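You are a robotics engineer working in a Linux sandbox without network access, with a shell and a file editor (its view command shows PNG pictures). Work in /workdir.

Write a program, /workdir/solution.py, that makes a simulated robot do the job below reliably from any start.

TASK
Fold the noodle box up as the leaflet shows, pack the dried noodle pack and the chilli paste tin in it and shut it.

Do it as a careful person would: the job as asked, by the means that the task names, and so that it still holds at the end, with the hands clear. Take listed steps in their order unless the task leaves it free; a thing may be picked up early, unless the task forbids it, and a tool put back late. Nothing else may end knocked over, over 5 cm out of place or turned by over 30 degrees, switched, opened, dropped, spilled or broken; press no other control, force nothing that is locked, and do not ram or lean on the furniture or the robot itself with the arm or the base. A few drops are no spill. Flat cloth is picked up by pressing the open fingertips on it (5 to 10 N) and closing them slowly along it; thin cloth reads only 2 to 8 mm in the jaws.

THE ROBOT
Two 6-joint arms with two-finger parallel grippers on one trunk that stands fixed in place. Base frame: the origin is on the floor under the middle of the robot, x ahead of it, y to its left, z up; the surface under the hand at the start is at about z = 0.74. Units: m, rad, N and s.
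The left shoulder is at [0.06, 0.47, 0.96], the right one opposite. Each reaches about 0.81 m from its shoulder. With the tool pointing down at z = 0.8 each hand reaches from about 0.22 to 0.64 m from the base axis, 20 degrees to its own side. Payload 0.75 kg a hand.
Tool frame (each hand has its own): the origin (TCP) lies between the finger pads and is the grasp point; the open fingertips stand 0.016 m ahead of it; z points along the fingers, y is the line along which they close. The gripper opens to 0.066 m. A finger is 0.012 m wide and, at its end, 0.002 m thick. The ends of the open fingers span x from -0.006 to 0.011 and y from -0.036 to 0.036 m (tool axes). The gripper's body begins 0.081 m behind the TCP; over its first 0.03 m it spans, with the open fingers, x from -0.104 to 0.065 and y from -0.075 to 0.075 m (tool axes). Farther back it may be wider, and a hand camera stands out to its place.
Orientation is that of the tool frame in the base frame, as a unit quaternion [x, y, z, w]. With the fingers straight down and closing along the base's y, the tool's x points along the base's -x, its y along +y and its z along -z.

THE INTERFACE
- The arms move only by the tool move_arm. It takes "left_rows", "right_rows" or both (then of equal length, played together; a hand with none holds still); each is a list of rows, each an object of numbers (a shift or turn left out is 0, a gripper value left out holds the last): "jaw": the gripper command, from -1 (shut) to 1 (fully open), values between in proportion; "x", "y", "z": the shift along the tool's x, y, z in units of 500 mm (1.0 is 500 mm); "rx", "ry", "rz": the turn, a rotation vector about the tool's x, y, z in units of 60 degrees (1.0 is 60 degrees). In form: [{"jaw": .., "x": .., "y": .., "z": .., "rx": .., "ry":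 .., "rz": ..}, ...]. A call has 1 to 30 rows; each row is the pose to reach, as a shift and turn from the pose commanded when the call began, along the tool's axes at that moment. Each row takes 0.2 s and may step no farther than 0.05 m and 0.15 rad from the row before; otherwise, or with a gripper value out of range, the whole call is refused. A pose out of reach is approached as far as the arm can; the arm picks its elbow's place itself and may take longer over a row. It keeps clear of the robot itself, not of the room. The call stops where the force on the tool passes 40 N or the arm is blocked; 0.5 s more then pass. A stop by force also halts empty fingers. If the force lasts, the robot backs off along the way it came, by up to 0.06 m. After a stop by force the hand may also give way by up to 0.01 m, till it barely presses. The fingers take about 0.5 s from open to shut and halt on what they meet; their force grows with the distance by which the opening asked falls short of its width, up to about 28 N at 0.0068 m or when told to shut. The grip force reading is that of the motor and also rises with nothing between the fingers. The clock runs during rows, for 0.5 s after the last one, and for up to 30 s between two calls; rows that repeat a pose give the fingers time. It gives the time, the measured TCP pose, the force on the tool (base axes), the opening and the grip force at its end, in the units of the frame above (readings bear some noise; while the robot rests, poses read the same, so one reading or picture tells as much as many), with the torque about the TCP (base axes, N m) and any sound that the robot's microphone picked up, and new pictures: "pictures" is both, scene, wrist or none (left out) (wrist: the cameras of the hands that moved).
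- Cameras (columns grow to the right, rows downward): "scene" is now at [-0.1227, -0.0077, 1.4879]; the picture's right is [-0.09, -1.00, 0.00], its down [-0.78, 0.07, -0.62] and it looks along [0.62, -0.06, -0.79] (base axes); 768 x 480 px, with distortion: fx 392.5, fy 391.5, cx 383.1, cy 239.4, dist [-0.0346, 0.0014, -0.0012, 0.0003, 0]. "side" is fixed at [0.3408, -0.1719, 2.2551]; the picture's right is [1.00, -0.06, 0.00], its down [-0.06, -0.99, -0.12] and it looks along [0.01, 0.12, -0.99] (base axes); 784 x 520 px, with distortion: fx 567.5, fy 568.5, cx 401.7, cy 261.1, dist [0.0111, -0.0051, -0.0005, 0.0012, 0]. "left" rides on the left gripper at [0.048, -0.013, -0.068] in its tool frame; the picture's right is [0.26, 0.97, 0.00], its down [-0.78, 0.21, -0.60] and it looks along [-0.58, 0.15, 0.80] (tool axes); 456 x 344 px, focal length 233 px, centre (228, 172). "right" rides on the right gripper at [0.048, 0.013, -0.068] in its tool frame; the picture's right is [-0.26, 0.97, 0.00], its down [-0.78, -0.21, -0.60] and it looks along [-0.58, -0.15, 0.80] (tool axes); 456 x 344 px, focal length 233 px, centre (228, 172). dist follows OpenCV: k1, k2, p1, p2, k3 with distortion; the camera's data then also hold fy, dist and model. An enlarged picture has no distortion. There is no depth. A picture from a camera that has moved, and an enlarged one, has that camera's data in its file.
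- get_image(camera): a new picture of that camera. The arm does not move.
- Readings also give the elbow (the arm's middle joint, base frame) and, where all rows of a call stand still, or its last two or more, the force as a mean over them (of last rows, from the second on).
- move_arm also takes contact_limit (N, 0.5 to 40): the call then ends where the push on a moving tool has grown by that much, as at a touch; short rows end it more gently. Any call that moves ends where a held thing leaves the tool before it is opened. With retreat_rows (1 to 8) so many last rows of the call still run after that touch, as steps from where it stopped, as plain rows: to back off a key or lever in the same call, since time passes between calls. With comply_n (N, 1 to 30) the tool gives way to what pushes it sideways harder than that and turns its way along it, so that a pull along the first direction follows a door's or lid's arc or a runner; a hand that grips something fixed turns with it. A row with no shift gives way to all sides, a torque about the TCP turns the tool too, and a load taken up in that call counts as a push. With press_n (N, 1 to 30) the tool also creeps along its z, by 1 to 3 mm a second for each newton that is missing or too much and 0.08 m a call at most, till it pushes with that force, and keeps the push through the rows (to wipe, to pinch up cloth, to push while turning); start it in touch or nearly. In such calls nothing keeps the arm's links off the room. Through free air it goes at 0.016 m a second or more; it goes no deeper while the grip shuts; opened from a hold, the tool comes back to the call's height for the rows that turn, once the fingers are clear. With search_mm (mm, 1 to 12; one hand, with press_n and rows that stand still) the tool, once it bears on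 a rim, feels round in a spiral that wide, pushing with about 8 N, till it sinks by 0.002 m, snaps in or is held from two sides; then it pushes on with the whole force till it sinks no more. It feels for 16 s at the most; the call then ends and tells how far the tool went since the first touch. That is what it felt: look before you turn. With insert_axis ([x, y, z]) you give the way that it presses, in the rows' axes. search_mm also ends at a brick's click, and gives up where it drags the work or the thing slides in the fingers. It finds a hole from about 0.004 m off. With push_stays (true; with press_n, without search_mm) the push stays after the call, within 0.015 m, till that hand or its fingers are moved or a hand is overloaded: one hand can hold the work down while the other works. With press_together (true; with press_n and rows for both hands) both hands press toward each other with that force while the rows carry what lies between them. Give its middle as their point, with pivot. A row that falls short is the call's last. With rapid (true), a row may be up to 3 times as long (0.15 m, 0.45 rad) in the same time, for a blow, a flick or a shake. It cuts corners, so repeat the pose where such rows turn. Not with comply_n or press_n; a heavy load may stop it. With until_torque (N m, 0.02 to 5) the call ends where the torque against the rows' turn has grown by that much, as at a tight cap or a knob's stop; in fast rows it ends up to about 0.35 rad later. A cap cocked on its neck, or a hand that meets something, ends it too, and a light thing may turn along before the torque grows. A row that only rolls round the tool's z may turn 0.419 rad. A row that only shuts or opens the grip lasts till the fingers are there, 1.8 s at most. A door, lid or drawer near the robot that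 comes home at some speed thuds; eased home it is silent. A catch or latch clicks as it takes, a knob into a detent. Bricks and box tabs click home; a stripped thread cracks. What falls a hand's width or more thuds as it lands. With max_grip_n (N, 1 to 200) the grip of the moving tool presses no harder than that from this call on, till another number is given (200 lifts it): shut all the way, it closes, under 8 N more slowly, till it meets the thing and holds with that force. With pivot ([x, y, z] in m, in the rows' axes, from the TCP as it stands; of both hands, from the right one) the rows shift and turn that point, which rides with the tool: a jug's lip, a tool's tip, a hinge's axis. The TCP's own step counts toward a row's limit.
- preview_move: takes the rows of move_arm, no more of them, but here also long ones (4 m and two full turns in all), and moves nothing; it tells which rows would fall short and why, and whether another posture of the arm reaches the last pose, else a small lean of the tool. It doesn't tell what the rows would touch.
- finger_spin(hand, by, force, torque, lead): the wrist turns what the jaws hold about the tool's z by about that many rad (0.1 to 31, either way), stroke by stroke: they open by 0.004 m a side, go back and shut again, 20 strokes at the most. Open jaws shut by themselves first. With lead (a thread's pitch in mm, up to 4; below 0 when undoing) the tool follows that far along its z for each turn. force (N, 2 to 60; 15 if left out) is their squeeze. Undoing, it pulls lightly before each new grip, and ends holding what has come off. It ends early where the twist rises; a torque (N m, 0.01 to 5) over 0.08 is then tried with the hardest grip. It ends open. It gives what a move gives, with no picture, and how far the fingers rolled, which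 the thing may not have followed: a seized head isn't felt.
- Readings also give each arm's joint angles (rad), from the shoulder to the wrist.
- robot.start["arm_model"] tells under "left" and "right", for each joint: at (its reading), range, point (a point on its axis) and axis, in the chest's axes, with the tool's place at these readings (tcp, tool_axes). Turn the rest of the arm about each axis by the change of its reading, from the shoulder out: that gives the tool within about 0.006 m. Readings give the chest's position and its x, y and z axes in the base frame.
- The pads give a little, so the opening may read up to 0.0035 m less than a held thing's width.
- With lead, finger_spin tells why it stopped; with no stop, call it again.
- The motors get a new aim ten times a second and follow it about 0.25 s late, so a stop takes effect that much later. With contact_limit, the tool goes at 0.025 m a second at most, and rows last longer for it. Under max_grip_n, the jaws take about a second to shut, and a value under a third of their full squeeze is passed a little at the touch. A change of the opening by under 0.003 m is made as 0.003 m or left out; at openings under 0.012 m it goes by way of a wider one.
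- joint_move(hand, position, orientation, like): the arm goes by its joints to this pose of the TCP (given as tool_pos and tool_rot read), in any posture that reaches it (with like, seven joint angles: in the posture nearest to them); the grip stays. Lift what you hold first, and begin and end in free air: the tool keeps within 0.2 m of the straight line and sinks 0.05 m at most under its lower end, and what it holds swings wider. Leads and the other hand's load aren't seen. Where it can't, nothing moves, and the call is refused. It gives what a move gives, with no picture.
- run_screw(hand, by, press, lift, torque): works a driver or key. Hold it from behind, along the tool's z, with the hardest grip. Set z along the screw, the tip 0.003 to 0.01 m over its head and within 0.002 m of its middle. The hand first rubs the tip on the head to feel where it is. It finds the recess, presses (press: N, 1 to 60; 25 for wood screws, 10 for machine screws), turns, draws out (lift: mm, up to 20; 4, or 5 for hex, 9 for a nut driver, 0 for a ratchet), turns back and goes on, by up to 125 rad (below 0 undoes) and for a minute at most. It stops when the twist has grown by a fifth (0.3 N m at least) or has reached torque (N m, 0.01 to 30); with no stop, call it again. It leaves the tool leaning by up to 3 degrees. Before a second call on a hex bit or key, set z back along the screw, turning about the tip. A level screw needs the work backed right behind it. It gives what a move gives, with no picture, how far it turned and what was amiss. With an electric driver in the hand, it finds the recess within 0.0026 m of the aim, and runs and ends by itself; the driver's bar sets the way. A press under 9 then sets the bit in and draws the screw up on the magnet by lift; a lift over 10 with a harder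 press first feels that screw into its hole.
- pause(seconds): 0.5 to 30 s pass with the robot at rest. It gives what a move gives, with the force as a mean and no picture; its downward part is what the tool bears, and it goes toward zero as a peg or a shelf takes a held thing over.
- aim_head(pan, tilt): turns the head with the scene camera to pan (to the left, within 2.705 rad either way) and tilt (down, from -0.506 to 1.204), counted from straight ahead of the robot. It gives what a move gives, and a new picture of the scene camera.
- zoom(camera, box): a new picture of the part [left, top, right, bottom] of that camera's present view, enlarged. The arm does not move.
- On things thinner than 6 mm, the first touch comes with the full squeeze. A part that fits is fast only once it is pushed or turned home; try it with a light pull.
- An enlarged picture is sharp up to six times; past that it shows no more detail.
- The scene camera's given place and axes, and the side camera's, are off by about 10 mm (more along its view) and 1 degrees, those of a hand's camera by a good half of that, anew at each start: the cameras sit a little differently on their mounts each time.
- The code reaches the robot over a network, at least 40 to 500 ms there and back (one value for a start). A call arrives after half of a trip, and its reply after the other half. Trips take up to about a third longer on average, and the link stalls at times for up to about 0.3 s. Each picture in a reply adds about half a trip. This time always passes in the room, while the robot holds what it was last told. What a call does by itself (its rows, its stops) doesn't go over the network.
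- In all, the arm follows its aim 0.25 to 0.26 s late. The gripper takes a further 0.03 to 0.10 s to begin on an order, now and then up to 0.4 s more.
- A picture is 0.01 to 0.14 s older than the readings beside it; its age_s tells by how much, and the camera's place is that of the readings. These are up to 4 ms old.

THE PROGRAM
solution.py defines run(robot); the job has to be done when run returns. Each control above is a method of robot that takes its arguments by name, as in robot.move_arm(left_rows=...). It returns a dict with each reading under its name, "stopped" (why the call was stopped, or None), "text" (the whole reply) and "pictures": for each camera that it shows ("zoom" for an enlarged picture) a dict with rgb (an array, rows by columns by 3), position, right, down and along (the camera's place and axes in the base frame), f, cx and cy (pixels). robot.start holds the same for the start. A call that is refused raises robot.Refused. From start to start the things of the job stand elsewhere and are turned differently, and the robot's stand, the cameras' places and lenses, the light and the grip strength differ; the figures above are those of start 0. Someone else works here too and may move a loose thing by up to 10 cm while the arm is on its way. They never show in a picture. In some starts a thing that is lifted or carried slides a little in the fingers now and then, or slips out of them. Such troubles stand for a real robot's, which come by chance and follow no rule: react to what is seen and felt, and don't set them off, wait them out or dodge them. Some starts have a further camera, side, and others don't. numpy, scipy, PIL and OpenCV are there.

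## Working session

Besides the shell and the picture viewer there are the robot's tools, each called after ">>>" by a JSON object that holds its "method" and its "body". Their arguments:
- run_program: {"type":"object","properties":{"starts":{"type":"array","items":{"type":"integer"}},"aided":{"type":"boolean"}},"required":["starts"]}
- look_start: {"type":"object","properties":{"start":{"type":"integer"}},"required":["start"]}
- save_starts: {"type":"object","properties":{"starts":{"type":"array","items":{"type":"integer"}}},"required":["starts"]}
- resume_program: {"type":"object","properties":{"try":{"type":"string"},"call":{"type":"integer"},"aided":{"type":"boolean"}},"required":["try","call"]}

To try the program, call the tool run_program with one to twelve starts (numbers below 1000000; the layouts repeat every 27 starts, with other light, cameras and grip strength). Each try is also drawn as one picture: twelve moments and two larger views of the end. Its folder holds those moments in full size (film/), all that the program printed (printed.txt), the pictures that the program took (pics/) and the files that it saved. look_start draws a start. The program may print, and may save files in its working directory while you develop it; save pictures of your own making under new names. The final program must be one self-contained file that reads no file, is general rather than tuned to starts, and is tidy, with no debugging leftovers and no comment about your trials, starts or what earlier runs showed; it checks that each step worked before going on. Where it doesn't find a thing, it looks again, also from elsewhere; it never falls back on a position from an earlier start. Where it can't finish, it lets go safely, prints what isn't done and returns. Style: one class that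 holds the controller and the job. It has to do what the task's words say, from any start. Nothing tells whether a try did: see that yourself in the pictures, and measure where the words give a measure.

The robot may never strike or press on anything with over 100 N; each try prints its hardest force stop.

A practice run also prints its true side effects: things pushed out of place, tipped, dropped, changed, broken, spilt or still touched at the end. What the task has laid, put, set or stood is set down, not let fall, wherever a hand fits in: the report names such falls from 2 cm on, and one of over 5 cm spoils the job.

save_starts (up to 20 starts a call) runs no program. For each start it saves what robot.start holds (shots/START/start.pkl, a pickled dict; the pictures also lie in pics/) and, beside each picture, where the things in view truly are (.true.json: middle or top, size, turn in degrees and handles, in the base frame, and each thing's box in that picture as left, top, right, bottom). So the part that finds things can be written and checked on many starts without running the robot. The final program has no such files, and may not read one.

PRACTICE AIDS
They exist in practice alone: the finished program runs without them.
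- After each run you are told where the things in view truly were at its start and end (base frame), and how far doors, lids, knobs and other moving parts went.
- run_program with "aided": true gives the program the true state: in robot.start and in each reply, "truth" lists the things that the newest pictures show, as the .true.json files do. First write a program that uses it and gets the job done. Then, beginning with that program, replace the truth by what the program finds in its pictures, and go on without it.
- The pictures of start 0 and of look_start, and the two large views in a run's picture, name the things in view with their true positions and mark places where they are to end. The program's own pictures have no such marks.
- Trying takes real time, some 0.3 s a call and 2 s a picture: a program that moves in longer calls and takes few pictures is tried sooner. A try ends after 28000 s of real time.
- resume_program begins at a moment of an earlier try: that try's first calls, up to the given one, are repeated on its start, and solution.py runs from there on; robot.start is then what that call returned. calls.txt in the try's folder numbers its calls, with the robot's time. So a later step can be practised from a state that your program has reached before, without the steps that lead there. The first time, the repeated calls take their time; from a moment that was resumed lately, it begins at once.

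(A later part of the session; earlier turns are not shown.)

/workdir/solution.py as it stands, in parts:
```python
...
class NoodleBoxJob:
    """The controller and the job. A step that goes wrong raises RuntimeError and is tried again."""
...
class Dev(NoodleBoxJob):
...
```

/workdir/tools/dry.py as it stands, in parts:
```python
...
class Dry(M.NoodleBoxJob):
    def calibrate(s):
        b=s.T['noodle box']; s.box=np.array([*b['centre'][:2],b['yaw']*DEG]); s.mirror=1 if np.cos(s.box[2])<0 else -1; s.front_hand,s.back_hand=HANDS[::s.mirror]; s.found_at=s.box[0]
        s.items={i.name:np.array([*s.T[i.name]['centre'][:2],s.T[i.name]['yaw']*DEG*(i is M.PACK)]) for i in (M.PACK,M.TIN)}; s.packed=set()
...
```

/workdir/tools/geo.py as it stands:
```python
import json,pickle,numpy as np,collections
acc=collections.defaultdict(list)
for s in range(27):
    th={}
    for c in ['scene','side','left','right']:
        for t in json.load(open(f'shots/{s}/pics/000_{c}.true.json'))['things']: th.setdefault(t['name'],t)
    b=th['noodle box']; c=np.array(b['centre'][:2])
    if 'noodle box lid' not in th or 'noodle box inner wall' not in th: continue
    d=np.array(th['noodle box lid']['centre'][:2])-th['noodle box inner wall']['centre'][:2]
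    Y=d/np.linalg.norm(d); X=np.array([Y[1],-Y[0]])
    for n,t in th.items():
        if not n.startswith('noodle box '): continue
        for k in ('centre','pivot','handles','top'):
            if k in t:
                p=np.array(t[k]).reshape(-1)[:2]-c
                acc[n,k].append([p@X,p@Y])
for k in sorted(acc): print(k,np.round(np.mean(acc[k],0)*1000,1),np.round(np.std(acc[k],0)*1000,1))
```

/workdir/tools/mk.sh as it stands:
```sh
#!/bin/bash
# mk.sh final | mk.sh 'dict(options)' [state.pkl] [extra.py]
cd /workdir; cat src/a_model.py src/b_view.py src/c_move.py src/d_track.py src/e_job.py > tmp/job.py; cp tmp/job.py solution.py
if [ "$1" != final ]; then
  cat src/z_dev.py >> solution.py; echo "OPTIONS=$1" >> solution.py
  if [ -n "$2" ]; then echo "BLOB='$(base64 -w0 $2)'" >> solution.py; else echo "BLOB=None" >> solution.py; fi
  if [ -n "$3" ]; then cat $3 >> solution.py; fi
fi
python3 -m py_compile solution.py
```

View /workdir/tmp/sheet.jpg

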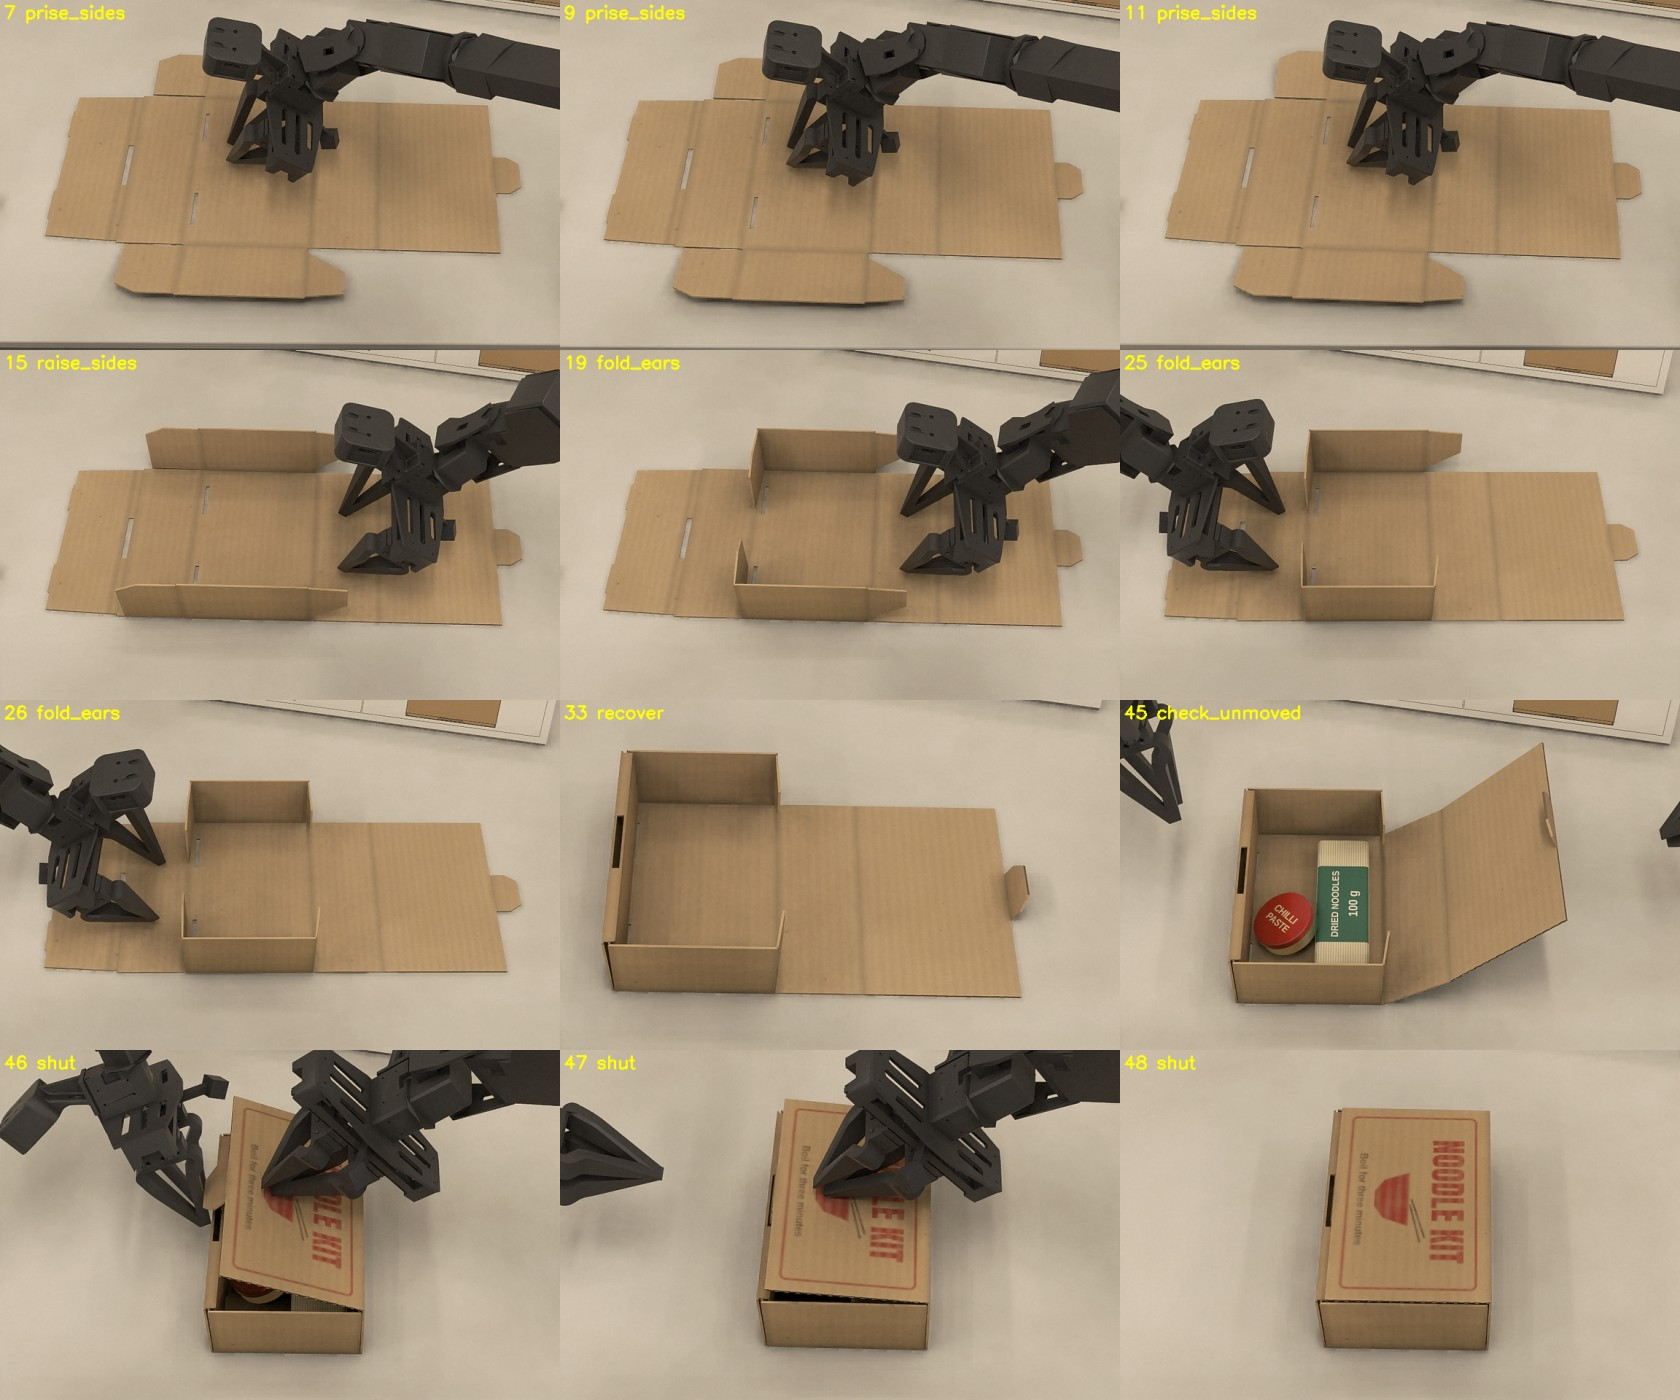

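```bash
cd /workdir; tools/mk.sh 'dict()'; python3 tools/dry.py 6 0 2>&1 | cut -c1-200 | tail -32; python3 - <<'EOF'
import sys,os,types,numpy as np
os.chdir('/tmp'); src=open('/workdir/solution.py').read(); M=types.ModuleType('m'); exec(src,M.__dict__)
s=M.Dev.__new__(M.Dev); s.logf=open('/dev/null','w'); s.sizes=np.ones(3); s.mirror=1; s.arm_error={h:np.zeros(18) for h in M.HANDS}; s.box=np.zeros(3); s.truth={'noodle box':dict(centre=[0,0,0],yaw=0)}
M.NoodleBoxJob.calibrate=lambda s:None; s.calibrate()
EOF
```

```text
!! 19 ['prise_sides:874'] left plate: 9 rail
!! 56 ['fold_ears:954', 'fold_ear:939'] arms: 12 d405/d405
!! 108 ['fold_front:1030', 'raise_front:987'] arms: 2 rail/d405
!! 110 ['fold_front:1030', 'raise_front:990'] arms: 9 rail/d405
   carry dried noodle pack left rim 65.0 lean 16 [ 0.41 -0.01  6.28]
   carry chilli paste tin right rim 65.0 lean 20 [0.39 0.05 7.85]
!! 173 ['shut:1122'] right box: -5 finger/tongue
!! 175 ['shut:1126'] right box: -1 finger/lid
!! 176 ['shut:1128'] right box: -5 finger/lid
!! 178 ['shut:1133'] arms: 7 finger/finger; left box: -2 finger/lid
!! 179 ['shut:1135'] right box: 6 finger/lid
!! 180 ['shut:1136'] left box: 1 finger/lid
The box is folded, packed and shut.
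calls 182 time 631.0
== layout 0
!! 11 ['prise_sides:873', 'prise:845'] right plate: 10 rail
!! 15 ['prise_sides:873', 'prise:845'] right plate: 10 rail
!! 19 ['prise_sides:874'] right plate: 9 rail
!! 44 ['raise_sides:917', 'fold_side:894'] right plate: 10 rail
!! 56 ['fold_ears:954', 'fold_ear:939'] arms: 12 d405/d405
!! 108 ['fold_front:1030', 'raise_front:987'] arms: 2 d405/rail
!! 110 ['fold_front:1030', 'raise_front:990'] arms: 9 d405/rail
   carry dried noodle pack left rim 65.0 lean 12 [0.41 0.01 0.  ]
   carry chilli paste tin right rim 65.0 lean 4 [ 0.39 -0.05  4.71]
!! 173 ['shut:1122'] left box: -5 finger/tongue
!! 175 ['shut:1126'] left box: -1 finger/lid
!! 176 ['shut:1128'] left box: -5 finger/lid
!! 178 ['shut:1133'] arms: 7 finger/finger; right box: -2 finger/lid
!! 179 ['shut:1135'] left box: 6 finger/lid
!! 180 ['shut:1136'] right box: 1 finger/lid
The box is folded, packed and shut.
calls 182 time 632.4
cal 3 1.0 vs truth [0. 0.] 0.0
```

>>> {"method": "run_program", "body": {"starts": [27,36,44,48,49,52,28,43], "aided": true}}

```text
start 27: the program ran to its end; ended at 1118 s after 398 calls; force stops 0; side effects: none; picture: runs/053_start27/film.png
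truly, at the start (base frame, m): noodle box middle [0.349, 0.09, 0.741], turned 15.0 degrees; dried noodle pack middle [0.297, 0.449, 0.749], turned -4.0 degrees; noodle box inside top [0.348, 0.093, 0.742], turned 15.0 degrees; chilli paste tin middle [0.341, -0.455, 0.748], turned -50.0 degrees; noodle box wall top middle [0.383, -0.032, 0.741], turned to -0.0 degrees (shut 90.0, open 0.0); noodle box inner wall middle [0.392, -0.066, 0.741], turned to -0.0 degrees (shut 90.0, open 0.0); noodle box front wall middle [0.373, 0.001, 0.741], turned to -0.0 degrees (shut 90.0, open 0.0); noodle box left front ear middle [0.254, -0.025, 0.741], turned to -0.0 degrees (shut 90.0, open 0.0); noodle box back wall middle [0.324, 0.181, 0.741], turned to -0.0 degrees (shut 90.0, open 0.0); noodle box lid middle [0.301, 0.268, 0.741], turned to 0.0 degrees (shut 90.0, open 0.0); noodle box left side middle [0.231, 0.058, 0.741], turned to 0.0 degrees (shut 90.0, open 0.0); noodle box right back ear middle [0.454, 0.197, 0.741], turned to 0.0 degrees (shut 90.0, open 0.0); noodle box right front ear middle [0.489, 0.039, 0.741], turned to -0.0 degrees (shut 90.0, open 0.0); noodle box right side middle [0.467, 0.122, 0.741], turned to 0.0 degrees (shut 90.0, open 0.0); noodle box lid tongue middle [0.282, 0.336, 0.741], turned to 0.0 degrees (shut 90.0, open 0.0); noodle box left back ear middle [0.205, 0.129, 0.741], turned to 0.0 degrees (shut 90.0, open 0.0)
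truly, at the end (base frame, m): noodle box middle [0.406, -0.021, 0.741], turned 2.0 degrees; dried noodle pack middle [0.399, 0.014, 0.751], turned -177.0 degrees; chilli paste tin middle [0.382, -0.048, 0.75], turned 41.0 degrees; noodle box wall top middle [0.408, -0.079, 0.803], turned to 91.5 degrees (shut 90.0, open 0.0); noodle box lid tongue middle [0.408, -0.079, 0.793], turned to 81.6 degrees (shut 90.0, open 0.0); noodle box left front ear middle [0.344, -0.082, 0.772], turned to 89.5 degrees (shut 90.0, open 0.0); noodle box front wall middle [0.408, -0.083, 0.772], turned to 89.2 degrees (shut 90.0, open 0.0); noodle box inner wall middle [0.408, -0.076, 0.772], turned to 89.7 degrees (shut 90.0, open 0.0); noodle box right front ear middle [0.472, -0.078, 0.772], turned to 89.5 degrees (shut 90.0, open 0.0)
truly, parts that move: noodle box wall top turns from 90 (shut) to 0 (open) degrees: -0 at the start, -0 to 102 on the way, 91.5 at the end; noodle box inner wall turns from 90 (shut) to 0 (open) degrees: -0 at the start, -0.1 to 101.8 on the way, 89.7 at the end; noodle box front wall turns from 90 (shut) to 0 (open) degrees: -0 at the start, -0.1 to 90.4 on the way, 89.2 at the end; noodle box left front ear turns from 90 (shut) to 0 (open) degrees: -0 at the start, -10.9 to 148.9 on the way, 89.5 at the end; noodle box back wall turns from 90 (shut) to 0 (open) degrees: -0 at the start, -0.6 to 90.4 on the way, 90.3 at the end; noodle box lid turns from 90 (shut) to 0 (open) degrees: 0 at the start, -0.1 to 89.9 on the way, 89.9 at the end; noodle box left side turns from 90 (shut) to 0 (open) degrees: 0 at the start, 0 to 146.3 on the way, 89.2 at the end; noodle box right back ear turns from 90 (shut) to 0 (open) degrees: 0 at the start, 0 to 150.6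 on the way, 89.9 at the end
cal 26 2.4 vs truth [6.1 3.3] 0.13
[223] 3 S+=87 S-=87
[269] 5 S+=88 S-=88 F+=87 F-=88 B+=86 B-=89
[316] 6 FW=89 WT=86 IW=95
[342] 7 BW=43 LID=1 TG=68
[398] 9 S-=89 S+=89 F-=90 F+=90 B-=90 B+=90 FW=89 WT=92 IW=90 BW=90 LID=90 TG=82
The box is folded, packed and shut.

start 36: the program ran to its end; ended at 1063 s after 411 calls; force stops 0; side effects: none; picture: runs/053_start36/film.png
truly, at the start (base frame, m): noodle box middle [0.455, 0.039, 0.741], turned 180.0 degrees; dried noodle pack middle [0.473, 0.302, 0.749], turned -168.0 degrees; noodle box inside top [0.455, 0.036, 0.742], turned 180.0 degrees; chilli paste tin middle [0.54, -0.267, 0.748], turned -127.0 degrees; noodle box right front ear middle [0.333, 0.126, 0.741], turned to -0.0 degrees (shut 90.0, open 0.0); noodle box right side middle [0.332, 0.039, 0.741], turned to 0.0 degrees (shut 90.0, open 0.0); noodle box front wall middle [0.455, 0.131, 0.741], turned to -0.0 degrees (shut 90.0, open 0.0); noodle box wall top middle [0.455, 0.166, 0.741], turned to -0.0 degrees (shut 90.0, open 0.0); noodle box right back ear middle [0.325, -0.035, 0.741], turned to 0.0 degrees (shut 90.0, open 0.0); noodle box inner wall middle [0.456, 0.201, 0.741], turned to -0.0 degrees (shut 90.0, open 0.0); noodle box back wall middle [0.454, -0.055, 0.741], turned to -0.0 degrees (shut 90.0, open 0.0); noodle box lid middle [0.453, -0.145, 0.741], turned to 0.0 degrees (shut 90.0, open 0.0); noodle box lid tongue middle [0.453, -0.216, 0.741], turned to 0.0 degrees (shut 90.0, open 0.0); noodle box left front ear middle [0.577, 0.124, 0.741], turned to -0.0 degrees (shut 90.0, open 0.0); noodle box left side middle [0.577, 0.038, 0.741], turned to 0.0 degrees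 (shut 90.0, open 0.0); noodle box left back ear middle [0.583, -0.037, 0.741], turned to 0.0 degrees (shut 90.0, open 0.0)
truly, at the end (base frame, m): noodle box middle [0.407, 0.014, 0.741], turned 178.0 degrees; dried noodle pack middle [0.404, -0.021, 0.751], turned -2.0 degrees; noodle box inside top [0.407, 0.011, 0.742], turned 178.0 degrees; chilli paste tin middle [0.385, 0.039, 0.75], turned 112.0 degrees; noodle box wall top middle [0.409, 0.072, 0.803], turned to 87.6 degrees (shut 90.0, open 0.0); noodle box lid tongue middle [0.408, 0.072, 0.793], turned to 82.0 degrees (shut 90.0, open 0.0); noodle box right front ear middle [0.344, 0.073, 0.772], turned to 92.0 degrees (shut 90.0, open 0.0); noodle box front wall middle [0.409, 0.075, 0.772], turned to 89.1 degrees (shut 90.0, open 0.0); noodle box inner wall middle [0.408, 0.068, 0.773], turned to 93.5 degrees (shut 90.0, open 0.0); noodle box left front ear middle [0.473, 0.07, 0.772], turned to 92.2 degrees (shut 90.0, open 0.0); noodle box right back ear middle [0.329, -0.043, 0.779], turned to 90.7 degrees (shut 90.0, open 0.0)
truly, parts that move: noodle box right front ear turns from 90 (shut) to 0 (open) degrees: -0 at the start, -8.7 to 148.4 on the way, 92 at the end; noodle box right side turns from 90 (shut) to 0 (open) degrees: 0 at the start, 0 to 145.3 on the way, 88.7 at the end; noodle box front wall turns from 90 (shut) to 0 (open) degrees: -0 at the start, -0.1 to 90.6 on the way, 89.1 at the end; noodle box wall top turns from 90 (shut) to 0 (open) degrees: -0 at the start, -0 to 102.3 on the way, 87.6 at the end; noodle box right back ear turns from 90 (shut) to 0 (open) degrees: 0 at the start, -0.4 to 146 on the way, 90.7 at the end; noodle box inner wall turns from 90 (shut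) to 0 (open) degrees: -0 at the start, -0.1 to 104.6 on the way, 93.5 at the end; noodle box back wall turns from 90 (shut) to 0 (open) degrees: -0 at the start, -0.8 to 90.5 on the way, 90.4 at the end; noodle box lid turns from 90 (shut) to 0 (open) degrees: 0 at the start, -0.2 to 89.6 on the way, 89.6 at the end
cal 26 1.8 vs truth [0.  4.6] 0.46
[212] 3 S+=86 S-=86
[258] 5 S+=87 S-=86 F+=87 F-=88 B+=86 B-=89
[326] 6 FW=86 WT=85 IW=95
[352] 7 BW=43 LID=1 TG=67
[411] 9 S-=89 S+=89 F-=92 F+=92 B-=91 B+=91 FW=89 WT=88 IW=94 BW=90 LID=90 TG=82
The box is folded, packed and shut.

start 44: the program ran to its end; ended at 1528 s after 525 calls; force stops 0; side effects: noodle box roll is still touched; noodle box inner is still touched; picture: runs/053_start44/film.png
truly, at the start (base frame, m): noodle box middle [0.35, 0.146, 0.741], turned -164.0 degrees; dried noodle pack middle [0.437, 0.378, 0.749], turned -57.0 degrees; noodle box inside top [0.351, 0.143, 0.742], turned -164.0 degrees; chilli paste tin middle [0.345, -0.393, 0.748], turned -145.0 degrees; noodle box lid middle [0.402, -0.03, 0.741], turned to 0.0 degrees (shut 90.0, open 0.0); noodle box lid tongue middle [0.422, -0.098, 0.741], turned to 0.0 degrees (shut 90.0, open 0.0); noodle box left front ear middle [0.442, 0.263, 0.741], turned to -0.0 degrees (shut 90.0, open 0.0); noodle box back wall middle [0.376, 0.056, 0.741], turned to -0.0 degrees (shut 90.0, open 0.0); noodle box right back ear middle [0.247, 0.038, 0.741], turned to 0.0 degrees (shut 90.0, open 0.0); noodle box wall top middle [0.314, 0.268, 0.741], turned to -0.0 degrees (shut 90.0, open 0.0); noodle box left side middle [0.467, 0.181, 0.741], turned to 0.0 degrees (shut 90.0, open 0.0); noodle box inner wall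 middle [0.304, 0.301, 0.741], turned to -0.0 degrees (shut 90.0, open 0.0); noodle box front wall middle [0.324, 0.235, 0.741], turned to -0.0 degrees (shut 90.0, open 0.0); noodle box right side middle [0.233, 0.112, 0.741], turned to 0.0 degrees (shut 90.0, open 0.0); noodle box left back ear middle [0.495, 0.111, 0.741], turned to 0.0 degrees (shut 90.0, open 0.0); noodle box right front ear middle [0.209, 0.194, 0.741], turned to -0.0 degrees (shut 90.0, open 0.0)
truly, at the end (base frame, m): noodle box middle [0.316, 0.328, 0.914], turned 170.0 degrees; dried noodle pack middle [0.425, 0.439, 0.749], turned 0.0 degrees; noodle box inside top [0.316, 0.325, 0.913], turned 170.0 degrees; chilli paste tin middle [0.344, -0.46, 0.748], turned -150.0 degrees; noodle box wall top middle [0.331, 0.413, 1.007], turned to -1.5 degrees (shut 90.0, open 0.0); noodle box inner wall middle [0.33, 0.412, 1.04], turned to 46.8 degrees (shut 90.0, open 0.0); noodle box front wall middle [0.327, 0.392, 0.979], turned to 9.9 degrees (shut 90.0, open 0.0); noodle box left front ear middle [0.385, 0.34, 0.979], turned to 87.0 degrees (shut 90.0, open 0.0); noodle box right front ear middle [0.255, 0.364, 0.979], turned to 82.8 degrees (shut 90.0, open 0.0); noodle box left side middle [0.404, 0.292, 0.938], turned to 86.4 degrees (shut 90.0, open 0.0); noodle box right side middle [0.221, 0.324, 0.937], turned to 86.0 degrees (shut 90.0, open 0.0); noodle box left back ear middle [0.381, 0.245, 0.904], turned to 87.4 degrees (shut 90.0, open 0.0); noodle box right back ear middle [0.228, 0.271, 0.902], turned to 84.5 degrees (shut 90.0, open 0.0); noodle box back wall middle [0.305, 0.259, 0.852], turned to 1.0 degrees (shut 90.0, open 0.0); noodle box lid middle [0.293, 0.19, 0.794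], turned to 1.5 degrees (shut 90.0, open 0.0); noodle box lid tongue middle [0.284, 0.136, 0.749], turned to 1.6 degrees (shut 90.0, open 0.0)
truly, parts that move: noodle box lid turns from 90 (shut) to 0 (open) degrees: 0 at the start, -0.6 to 2.4 on the way, 1.5 at the end; noodle box lid tongue turns from 90 (shut) to 0 (open) degrees: 0 at the start, 0 to 1.8 on the way, 1.6 at the end; noodle box left front ear turns from 90 (shut) to 0 (open) degrees: -0 at the start, -10 to 149.9 on the way, 87 at the end; noodle box back wall turns from 90 (shut) to 0 (open) degrees: -0 at the start, -2 to 2.7 on the way, 1 at the end; noodle box right back ear turns from 90 (shut) to 0 (open) degrees: 0 at the start, -4.2 to 144.1 on the way, 84.5 at the end; noodle box wall top turns from 90 (shut) to 0 (open) degrees: -0 at the start, -2.4 to 102.2 on the way, -1.5 at the end; noodle box left side turns from 90 (shut) to 0 (open) degrees: 0 at the start, 0 to 145.8 on the way, 86.4 at the end; noodle box inner wall turns from 90 (shut) to 0 (open) degrees: -0 at the start, -0.1 to 103.5 on the way, 46.8 at the end
cal 26 3.8 vs truth [-2.1  1.7] 0.49
While lifting the sides off the table: a side stays flat on the table
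While lifting the sides off the table: a side stays flat on the table
[364] 3 S+=86 S-=87
[410] 5 S+=87 S-=87 F+=87 F-=88 B+=85 B-=88
[460] 6 FW=51 WT=55 IW=61
While raising the back wall and the lid: the crease of the tongue takes no set
While raising the back wall and the lid: the box has been moved
While raising the back wall and the lid: the box has been moved
While raising the back wall and the lid: the box has been moved
Not done: raising the back wall and the lid, packing the noodles and the tin, shutting the lid

start 48: the program ran to its end; ended at 1032 s after 415 calls; force stops 0; side effects: none; picture: runs/053_start48/film.png
truly, at the start (base frame, m): noodle box middle [0.478, 0.015, 0.741], turned 175.0 degrees; dried noodle pack middle [0.516, 0.361, 0.749], turned -13.0 degrees; noodle box inside top [0.477, 0.012, 0.742], turned 175.0 degrees; chilli paste tin middle [0.478, -0.355, 0.748], turned -119.0 degrees; noodle box right back ear middle [0.342, -0.047, 0.741], turned to 0.0 degrees (shut 90.0, open 0.0); noodle box lid middle [0.46, -0.168, 0.741], turned to 0.0 degrees (shut 90.0, open 0.0); noodle box back wall middle [0.469, -0.078, 0.741], turned to -0.0 degrees (shut 90.0, open 0.0); noodle box right side middle [0.356, 0.027, 0.741], turned to 0.0 degrees (shut 90.0, open 0.0); noodle box lid tongue middle [0.454, -0.239, 0.741], turned to 0.0 degrees (shut 90.0, open 0.0); noodle box right front ear middle [0.364, 0.112, 0.741], turned to -0.0 degrees (shut 90.0, open 0.0); noodle box front wall middle [0.486, 0.107, 0.741], turned to -0.0 degrees (shut 90.0, open 0.0); noodle box left back ear middle [0.599, -0.071, 0.741], turned to 0.0 degrees (shut 90.0, open 0.0); noodle box left side middle [0.599, 0.004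, 0.741], turned to 0.0 degrees (shut 90.0, open 0.0); noodle box wall top middle [0.489, 0.142, 0.741], turned to -0.0 degrees (shut 90.0, open 0.0); noodle box inner wall middle [0.493, 0.176, 0.741], turned to -0.0 degrees (shut 90.0, open 0.0); noodle box left front ear middle [0.607, 0.09, 0.741], turned to -0.0 degrees (shut 90.0, open 0.0)
truly, at the end (base frame, m): noodle box middle [0.414, 0.071, 0.741], turned 178.0 degrees; dried noodle pack middle [0.516, 0.361, 0.749], turned -13.0 degrees; noodle box inside top [0.414, 0.069, 0.742], turned 178.0 degrees; chilli paste tin middle [0.419, -0.439, 0.748], turned -134.0 degrees; noodle box inner wall middle [0.42, 0.233, 0.741], turned to -0.1 degrees (shut 90.0, open 0.0); noodle box wall top middle [0.419, 0.199, 0.741], turned to 0.1 degrees (shut 90.0, open 0.0); noodle box lid tongue middle [0.404, -0.183, 0.741], turned to 0.1 degrees (shut 90.0, open 0.0); noodle box right front ear middle [0.296, 0.162, 0.747], turned to -0.1 degrees (shut 90.0, open 0.0); noodle box front wall middle [0.417, 0.164, 0.741], turned to 0.0 degrees (shut 90.0, open 0.0); noodle box lid middle [0.407, -0.113, 0.741], turned to 0.0 degrees (shut 90.0, open 0.0); noodle box left front ear middle [0.539, 0.153, 0.741], turned to 0.1 degrees (shut 90.0, open 0.0); noodle box right side middle [0.292, 0.076, 0.747], turned to 11.1 degrees (shut 90.0, open 0.0)
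truly, parts that move: noodle box right back ear turns from 90 (shut) to 0 (open) degrees: 0 at the start, 0 to 0 on the way, -0 at the end; noodle box lid turns from 90 (shut) to 0 (open) degrees: 0 at the start, -0.1 to 0.1 on the way, 0 at the end; noodle box back wall turns from 90 (shut) to 0 (open) degrees: -0 at the start, -0.1 to 0.1 on the way, -0 at the end; noodle box right side turns from 90 (shut) to 0 (open) degrees: 0 at the start, 0 to 31.8 on the way, 11.1 at the end; noodle box lid tongue turns from 90 (shut) to 0 (open) degrees: 0 at the start, 0 to 0.4 on the way, 0.1 at the end; noodle box right front ear turns from 90 (shut) to 0 (open) degrees: -0 at the start, -0.1 to -0 on the way, -0.1 at the end; noodle box front wall turns from 90 (shut) to 0 (open) degrees: -0 at the start, -0 to 0.1 on the way, 0 at the end; noodle box left back ear turns from 90 (shut) to 0 (open) degrees: 0 at the start, 0 to 0.1 on the way, 0.1 at the end
cal 26 2.7 vs truth [ 2.7 -2.1] -0.34
While lifting the sides off the table: a side stays flat on the table
While lifting the sides off the table: a side stays flat on the table
While lifting the sides off the table: a side stays flat on the table
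While lifting the sides off the table: a side stays flat on the table
Not done: lifting the sides off the table, standing the sides up, folding in the front ears, folding in the back ears, rolling the front wall over, raising the back wall and the lid, packing the noodles and the tin, shutting the lid

start 49: the program ran to its end; ended at 911 s after 373 calls; force stops 0; side effects: none; picture: runs/053_start49/film.png
truly, at the start (base frame, m): noodle box middle [0.35, 0.145, 0.741], turned -28.0 degrees; dried noodle pack middle [0.299, 0.369, 0.749], turned -98.0 degrees; noodle box inside top [0.352, 0.148, 0.742], turned -28.0 degrees; chilli paste tin middle [0.358, -0.347, 0.748], turned -77.0 degrees; noodle box lid middle [0.437, 0.308, 0.741], turned to 0.0 degrees (shut 90.0, open 0.0); noodle box lid tongue middle [0.47, 0.37, 0.741], turned to 0.0 degrees (shut 90.0, open 0.0); noodle box back wall middle [0.394, 0.228, 0.741], turned to -0.0 degrees (shut 90.0, open 0.0); noodle box inner wall middle [0.274, 0.003, 0.741], turned to -0.0 degrees (shut 90.0, open 0.0); noodle box wall top middle [0.29, 0.033, 0.741], turned to -0.0 degrees (shut 90.0, open 0.0); noodle box left back ear middle [0.272, 0.272, 0.741], turned to 0.0 degrees (shut 90.0, open 0.0); noodle box front wall middle [0.307, 0.064, 0.741], turned to -0.0 degrees (shut 90.0, open 0.0); noodle box right front ear middle [0.417, 0.012, 0.741], turned to -0.0 degrees (shut 90.0, open 0.0); noodle box right back ear middle [0.499, 0.151, 0.741], turned to 0.0 degrees (shut 90.0, open 0.0); noodle box left side middle [0.243, 0.203, 0.741], turned to 0.0 degrees (shut 90.0, open 0.0); noodle box left front ear middle [0.202, 0.127, 0.741], turned to -0.0 degrees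 (shut 90.0, open 0.0); noodle box right side middle [0.458, 0.088, 0.741], turned to 0.0 degrees (shut 90.0, open 0.0)
truly, at the end (base frame, m): noodle box middle [0.415, -0.015, 0.741], turned 2.0 degrees; dried noodle pack middle [0.411, 0.017, 0.751], turned -178.0 degrees; noodle box inside top [0.415, -0.012, 0.742], turned 2.0 degrees; chilli paste tin middle [0.392, -0.042, 0.75], turned -14.0 degrees; noodle box wall top middle [0.417, -0.073, 0.803], turned to 88.3 degrees (shut 90.0, open 0.0); noodle box lid tongue middle [0.417, -0.073, 0.793], turned to 81.9 degrees (shut 90.0, open 0.0); noodle box left front ear middle [0.353, -0.075, 0.772], turned to 91.6 degrees (shut 90.0, open 0.0); noodle box front wall middle [0.418, -0.076, 0.772], turned to 89.1 degrees (shut 90.0, open 0.0); noodle box inner wall middle [0.417, -0.069, 0.773], turned to 92.7 degrees (shut 90.0, open 0.0); noodle box left back ear middle [0.337, 0.041, 0.779], turned to 92.5 degrees (shut 90.0, open 0.0)
truly, parts that move: noodle box lid turns from 90 (shut) to 0 (open) degrees: 0 at the start, -0.2 to 89.6 on the way, 89.6 at the end; noodle box lid tongue turns from 90 (shut) to 0 (open) degrees: 0 at the start, 0 to 115.5 on the way, 81.9 at the end; noodle box back wall turns from 90 (shut) to 0 (open) degrees: -0 at the start, -0.4 to 90.6 on the way, 90.5 at the end; noodle box inner wall turns from 90 (shut) to 0 (open) degrees: -0 at the start, -0 to 101.9 on the way, 92.7 at the end; noodle box wall top turns from 90 (shut) to 0 (open) degrees: -0 at the start, -0 to 102.3 on the way, 88.3 at the end; noodle box left back ear turns from 90 (shut) to 0 (open) degrees: 0 at the start, -0.3 to 146.2 on the way, 92.5 at the end; noodle box front wall turns from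 90 (shut) to 0 (open) degrees: -0 at the start, -0.1 to 90.5 on the way, 89.1 at the end; noodle box right front ear turns from 90 (shut) to 0 (open) degrees: -0 at the start, -9.3 to 150.2 on the way, 91.7 at the end
cal 26 1.7 vs truth [-7.5  3.2] 0.29
[175] 3 S+=87 S-=86
[221] 5 S+=88 S-=87 F+=87 F-=88 B+=86 B-=86
[291] 6 FW=86 WT=85 IW=94
[317] 7 BW=43 LID=0 TG=67
[373] 9 S-=89 S+=89 F-=92 F+=92 B-=92 B+=92 FW=89 WT=88 IW=93 BW=90 LID=90 TG=82
The box is folded, packed and shut.

start 52: the program ran to its end; ended at 1093 s after 413 calls; force stops 0; side effects: none; picture: runs/053_start52/film.png
truly, at the start (base frame, m): noodle box middle [0.381, 0.05, 0.741], turned -159.0 degrees; dried noodle pack middle [0.229, 0.396, 0.749], turned -84.0 degrees; noodle box inside top [0.382, 0.048, 0.742], turned -159.0 degrees; chilli paste tin middle [0.366, -0.386, 0.748], turned -46.0 degrees; noodle box right back ear middle [0.288, -0.066, 0.741], turned to 0.0 degrees (shut 90.0, open 0.0); noodle box back wall middle [0.415, -0.037, 0.741], turned to -0.0 degrees (shut 90.0, open 0.0); noodle box lid middle [0.448, -0.121, 0.741], turned to 0.0 degrees (shut 90.0, open 0.0); noodle box right side middle [0.267, 0.006, 0.741], turned to 0.0 degrees (shut 90.0, open 0.0); noodle box lid tongue middle [0.473, -0.187, 0.741], turned to 0.0 degrees (shut 90.0, open 0.0); noodle box right front ear middle [0.236, 0.087, 0.741], turned to -0.0 degrees (shut 90.0, open 0.0); noodle box inner wall middle [0.322, 0.201, 0.741], turned to -0.0 degrees (shut 90.0, open 0.0); noodle box wall top middle [0.335, 0.169, 0.741], turned to -0.0 degrees (shut 90.0, open 0.0); noodle box left back ear middle [0.528, 0.027, 0.741], turned to 0.0 degrees (shut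 90.0, open 0.0); noodle box front wall middle [0.347, 0.136, 0.741], turned to -0.0 degrees (shut 90.0, open 0.0); noodle box left front ear middle [0.463, 0.175, 0.741], turned to -0.0 degrees (shut 90.0, open 0.0); noodle box left side middle [0.495, 0.095, 0.741], turned to 0.0 degrees (shut 90.0, open 0.0)
truly, at the end (base frame, m): noodle box middle [0.411, 0.08, 0.741], turned 180.0 degrees; dried noodle pack middle [0.229, 0.396, 0.749], turned -84.0 degrees; noodle box inside top [0.411, 0.077, 0.742], turned 180.0 degrees; chilli paste tin middle [0.366, -0.386, 0.748], turned -46.0 degrees; noodle box inner wall middle [0.412, 0.242, 0.741], turned to -0.1 degrees (shut 90.0, open 0.0); noodle box wall top middle [0.412, 0.207, 0.741], turned to 0.5 degrees (shut 90.0, open 0.0); noodle box right front ear middle [0.29, 0.166, 0.747], turned to -0.1 degrees (shut 90.0, open 0.0); noodle box lid tongue middle [0.411, -0.175, 0.741], turned to 0.3 degrees (shut 90.0, open 0.0); noodle box front wall middle [0.412, 0.172, 0.741], turned to 0.0 degrees (shut 90.0, open 0.0); noodle box lid middle [0.411, -0.104, 0.741], turned to -0.1 degrees (shut 90.0, open 0.0); noodle box left front ear middle [0.533, 0.166, 0.741], turned to 0.1 degrees (shut 90.0, open 0.0); noodle box right side middle [0.29, 0.08, 0.747], turned to 11.2 degrees (shut 90.0, open 0.0)
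truly, parts that move: noodle box right back ear turns from 90 (shut) to 0 (open) degrees: 0 at the start, 0 to 0 on the way, -0 at the end; noodle box back wall turns from 90 (shut) to 0 (open) degrees: -0 at the start, -0.1 to 0.1 on the way, 0 at the end; noodle box lid turns from 90 (shut) to 0 (open) degrees: 0 at the start, -0.1 to 0.1 on the way, -0.1 at the end; noodle box right side turns from 90 (shut) to 0 (open) degrees: 0 at the start, 0 to 32 on the way, 11.2 at the end; noodle box lid tongue turns from 90 (shut) to 0 (open) degrees: 0 at the start, 0 to 0.5 on the way, 0.3 at the end; noodle box right front ear turns from 90 (shut) to 0 (open) degrees: -0 at the start, -0.1 to 0.1 on the way, -0.1 at the end; noodle box inner wall turns from 90 (shut) to 0 (open) degrees: -0 at the start, -0.1 to -0 on the way, -0.1 at the end; noodle box wall top turns from 90 (shut) to 0 (open) degrees: -0 at the start, -0 to 0.8 on the way, 0.5 at the end
cal 26 1.8 vs truth [ 1.7 -2.3] -0.05
While lifting the sides off the table: a side stays flat on the table
While lifting the sides off the table: a side stays flat on the table
While lifting the sides off the table: a side stays flat on the table
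While lifting the sides off the table: a side stays flat on the table
Not done: lifting the sides off the table, standing the sides up, folding in the front ears, folding in the back ears, rolling the front wall over, raising the back wall and the lid, packing the noodles and the tin, shutting the lid

start 28: the program ran to its end; ended at 1053 s after 423 calls; force stops 0; side effects: none; picture: runs/053_start28/film.png
truly, at the start (base frame, m): noodle box middle [0.412, 0.05, 0.741], turned 160.0 degrees; dried noodle pack middle [0.449, 0.437, 0.749], turned -53.0 degrees; noodle box inside top [0.411, 0.047, 0.742], turned 160.0 degrees; chilli paste tin middle [0.337, -0.212, 0.75], turned 42.0 degrees; noodle box back wall middle [0.38, -0.038, 0.741], turned to 0.0 degrees (shut 90.0, open 0.0); noodle box lid middle [0.349, -0.123, 0.741], turned to 0.0 degrees (shut 90.0, open 0.0); noodle box lid tongue middle [0.325, -0.19, 0.741], turned to -0.1 degrees (shut 90.0, open 0.0); noodle box right back ear middle [0.265, 0.023, 0.741], turned to 0.0 degrees (shut 90.0, open 0.0); noodle box left back ear middle [0.507, -0.065, 0.741], turned to 0.0 degrees (shut 90.0, open 0.0); noodle box inner wall middle [0.467, 0.202, 0.741], turned to -0.0 degrees (shut 90.0, open 0.0); noodle box right front ear middle [0.327, 0.172, 0.741], turned to -0.0 degrees (shut 90.0, open 0.0); noodle box wall top middle [0.455, 0.169, 0.741], turned to -0.0 degrees (shut 90.0, open 0.0); noodle box right side middle [0.297, 0.091, 0.741], turned to -0.0 degrees (shut 90.0, open 0.0); noodle box front wall middle [0.443, 0.136, 0.741], turned to -0.0 degrees (shut 90.0, open 0.0); noodle box left side middle [0.526, 0.008, 0.741], turned to 0.0 degrees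 (shut 90.0, open 0.0); noodle box left front ear middle [0.555, 0.089, 0.741], turned to 0.0 degrees (shut 90.0, open 0.0)
truly, at the end (base frame, m): noodle box middle [0.405, 0.079, 0.741], turned 177.0 degrees; dried noodle pack middle [0.449, 0.437, 0.749], turned -53.0 degrees; noodle box inside top [0.405, 0.076, 0.742], turned 177.0 degrees; chilli paste tin middle [0.419, -0.439, 0.748], turned -3.0 degrees; noodle box inner wall middle [0.413, 0.241, 0.741], turned to -0.2 degrees (shut 90.0, open 0.0); noodle box wall top middle [0.411, 0.206, 0.741], turned to 0.2 degrees (shut 90.0, open 0.0); noodle box right front ear middle [0.288, 0.171, 0.747], turned to -0.1 degrees (shut 90.0, open 0.0); noodle box lid tongue middle [0.392, -0.175, 0.741], turned to 0.6 degrees (shut 90.0, open 0.0); noodle box front wall middle [0.409, 0.171, 0.741], turned to 0.0 degrees (shut 90.0, open 0.0); noodle box lid middle [0.396, -0.105, 0.741], turned to 0.0 degrees (shut 90.0, open 0.0); noodle box left front ear middle [0.531, 0.159, 0.741], turned to 0.2 degrees (shut 90.0, open 0.0); noodle box right side middle [0.283, 0.085, 0.747], turned to 11.6 degrees (shut 90.0, open 0.0)
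truly, parts that move: noodle box back wall turns from 90 (shut) to 0 (open) degrees: 0 at the start, -0.1 to 0.1 on the way, -0 at the end; noodle box lid turns from 90 (shut) to 0 (open) degrees: 0 at the start, -0.1 to 0.1 on the way, 0 at the end; noodle box lid tongue turns from 90 (shut) to 0 (open) degrees: -0.1 at the start, -0.1 to 1.4 on the way, 0.6 at the end; noodle box right back ear turns from 90 (shut) to 0 (open) degrees: 0 at the start, 0 to 0 on the way, -0 at the end; noodle box left back ear turns from 90 (shut) to 0 (open) degrees: 0 at the start, 0 to 0.1 on the way, 0.1 at the end; noodle box inner wall turns from 90 (shut) to 0 (open) degrees: -0 at the start, -0.2 to -0 on the way, -0.2 at the end; noodle box right front ear turns from 90 (shut) to 0 (open) degrees: -0 at the start, -0.1 to 0.1 on the way, -0.1 at the end; noodle box wall top turns from 90 (shut) to 0 (open) degrees: -0 at the start, -0 to 0.6 on the way, 0.2 at the end
cal 26 2.4 vs truth [-0.3 -1.3] -0.15
While lifting the sides off the table: a side stays flat on the table
While lifting the sides off the table: a side stays flat on the table
While lifting the sides off the table: a side stays flat on the table
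While lifting the sides off the table: a side stays flat on the table
Not done: lifting the sides off the table, standing the sides up, folding in the front ears, folding in the back ears, rolling the front wall over, raising the back wall and the lid, packing the noodles and the tin, shutting the lid

start 43: the program ran to its end; ended at 1233 s after 472 calls; force stops 0; side effects: none; picture: runs/053_start43/film.png
truly, at the start (base frame, m): noodle box middle [0.449, -0.014, 0.741], turned -177.0 degrees; dried noodle pack middle [0.525, 0.363, 0.749], turned -138.0 degrees; noodle box inside top [0.449, -0.016, 0.742], turned -177.0 degrees; chilli paste tin middle [0.473, -0.365, 0.748], turned 9.0 degrees; noodle box right front ear middle [0.323, 0.066, 0.741], turned to -0.0 degrees (shut 90.0, open 0.0); noodle box inner wall middle [0.441, 0.148, 0.741], turned to -0.0 degrees (shut 90.0, open 0.0); noodle box wall top middle [0.443, 0.113, 0.741], turned to -0.0 degrees (shut 90.0, open 0.0); noodle box front wall middle [0.444, 0.078, 0.741], turned to -0.0 degrees (shut 90.0, open 0.0); noodle box right side middle [0.327, -0.02, 0.741], turned to -0.0 degrees (shut 90.0, open 0.0); noodle box right back ear middle [0.324, -0.095, 0.741], turned to 0.0 degrees (shut 90.0, open 0.0); noodle box lid middle [0.458, -0.198, 0.741], turned to 0.0 degrees (shut 90.0, open 0.0); noodle box back wall middle [0.454, -0.107, 0.741], turned to -0.0 degrees (shut 90.0, open 0.0); noodle box left front ear middle [0.566, 0.079, 0.741], turned to -0.0 degrees (shut 90.0, open 0.0); noodle box lid tongue middle [0.462, -0.268, 0.741], turned to 0.0 degrees (shut 90.0, open 0.0); noodle box left side middle [0.571, -0.008, 0.741], turned to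 0.0 degrees (shut 90.0, open 0.0); noodle box left back ear middle [0.581, -0.082, 0.741], turned to 0.0 degrees (shut 90.0, open 0.0)
truly, at the end (base frame, m): noodle box middle [0.415, 0.029, 0.741], turned 179.0 degrees; dried noodle pack middle [0.416, -0.003, 0.751], turned 179.0 degrees; noodle box inside top [0.415, 0.026, 0.742], turned 179.0 degrees; chilli paste tin middle [0.389, 0.055, 0.75], turned -98.0 degrees; noodle box wall top middle [0.415, 0.087, 0.803], turned to 89.0 degrees (shut 90.0, open 0.0); noodle box lid tongue middle [0.415, 0.087, 0.793], turned to 81.8 degrees (shut 90.0, open 0.0); noodle box right front ear middle [0.351, 0.087, 0.772], turned to 92.4 degrees (shut 90.0, open 0.0); noodle box front wall middle [0.415, 0.091, 0.772], turned to 89.2 degrees (shut 90.0, open 0.0); noodle box inner wall middle [0.415, 0.083, 0.773], turned to 92.1 degrees (shut 90.0, open 0.0); noodle box left front ear middle [0.48, 0.086, 0.772], turned to 92.3 degrees (shut 90.0, open 0.0)
truly, parts that move: noodle box right front ear turns from 90 (shut) to 0 (open) degrees: -0 at the start, -6.2 to 149.7 on the way, 92.4 at the end; noodle box inner wall turns from 90 (shut) to 0 (open) degrees: -0 at the start, -0.1 to 104.4 on the way, 92.1 at the end; noodle box wall top turns from 90 (shut) to 0 (open) degrees: -0 at the start, -0 to 102.1 on the way, 89 at the end; noodle box front wall turns from 90 (shut) to 0 (open) degrees: -0 at the start, -0.1 to 90.5 on the way, 89.2 at the end; noodle box right side turns from 90 (shut) to 0 (open) degrees: -0 at the start, -0 to 143.2 on the way, 88.8 at the end; noodle box right back ear turns from 90 (shut) to 0 (open) degrees: 0 at the start, -1 to 147.2 on the way, 90 at the end; noodle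 box lid turns from 90 (shut) to 0 (open) degrees: 0 at the start, -0.1 to 89.7 on the way, 89.7 at the end; noodle box back wall turns from 90 (shut) to 0 (open) degrees: -0 at the start, -0.4 to 90.6 on the way, 90.4 at the end
cal 26 3.4 vs truth [-5.3 -1.4] -0.46
While lifting the sides off the table: a side stays flat on the table
[287] 3 S+=85 S-=87
[336] 5 S+=86 S-=87 F+=88 F-=87 B+=87 B-=88
[388] 6 FW=86 WT=83 IW=96
[414] 7 BW=43 LID=1 TG=67
[472] 9 S-=89 S+=89 F-=92 F+=92 B-=90 B+=90 FW=89 WT=89 IW=92 BW=90 LID=90 TG=82
The box is folded, packed and shut.
```

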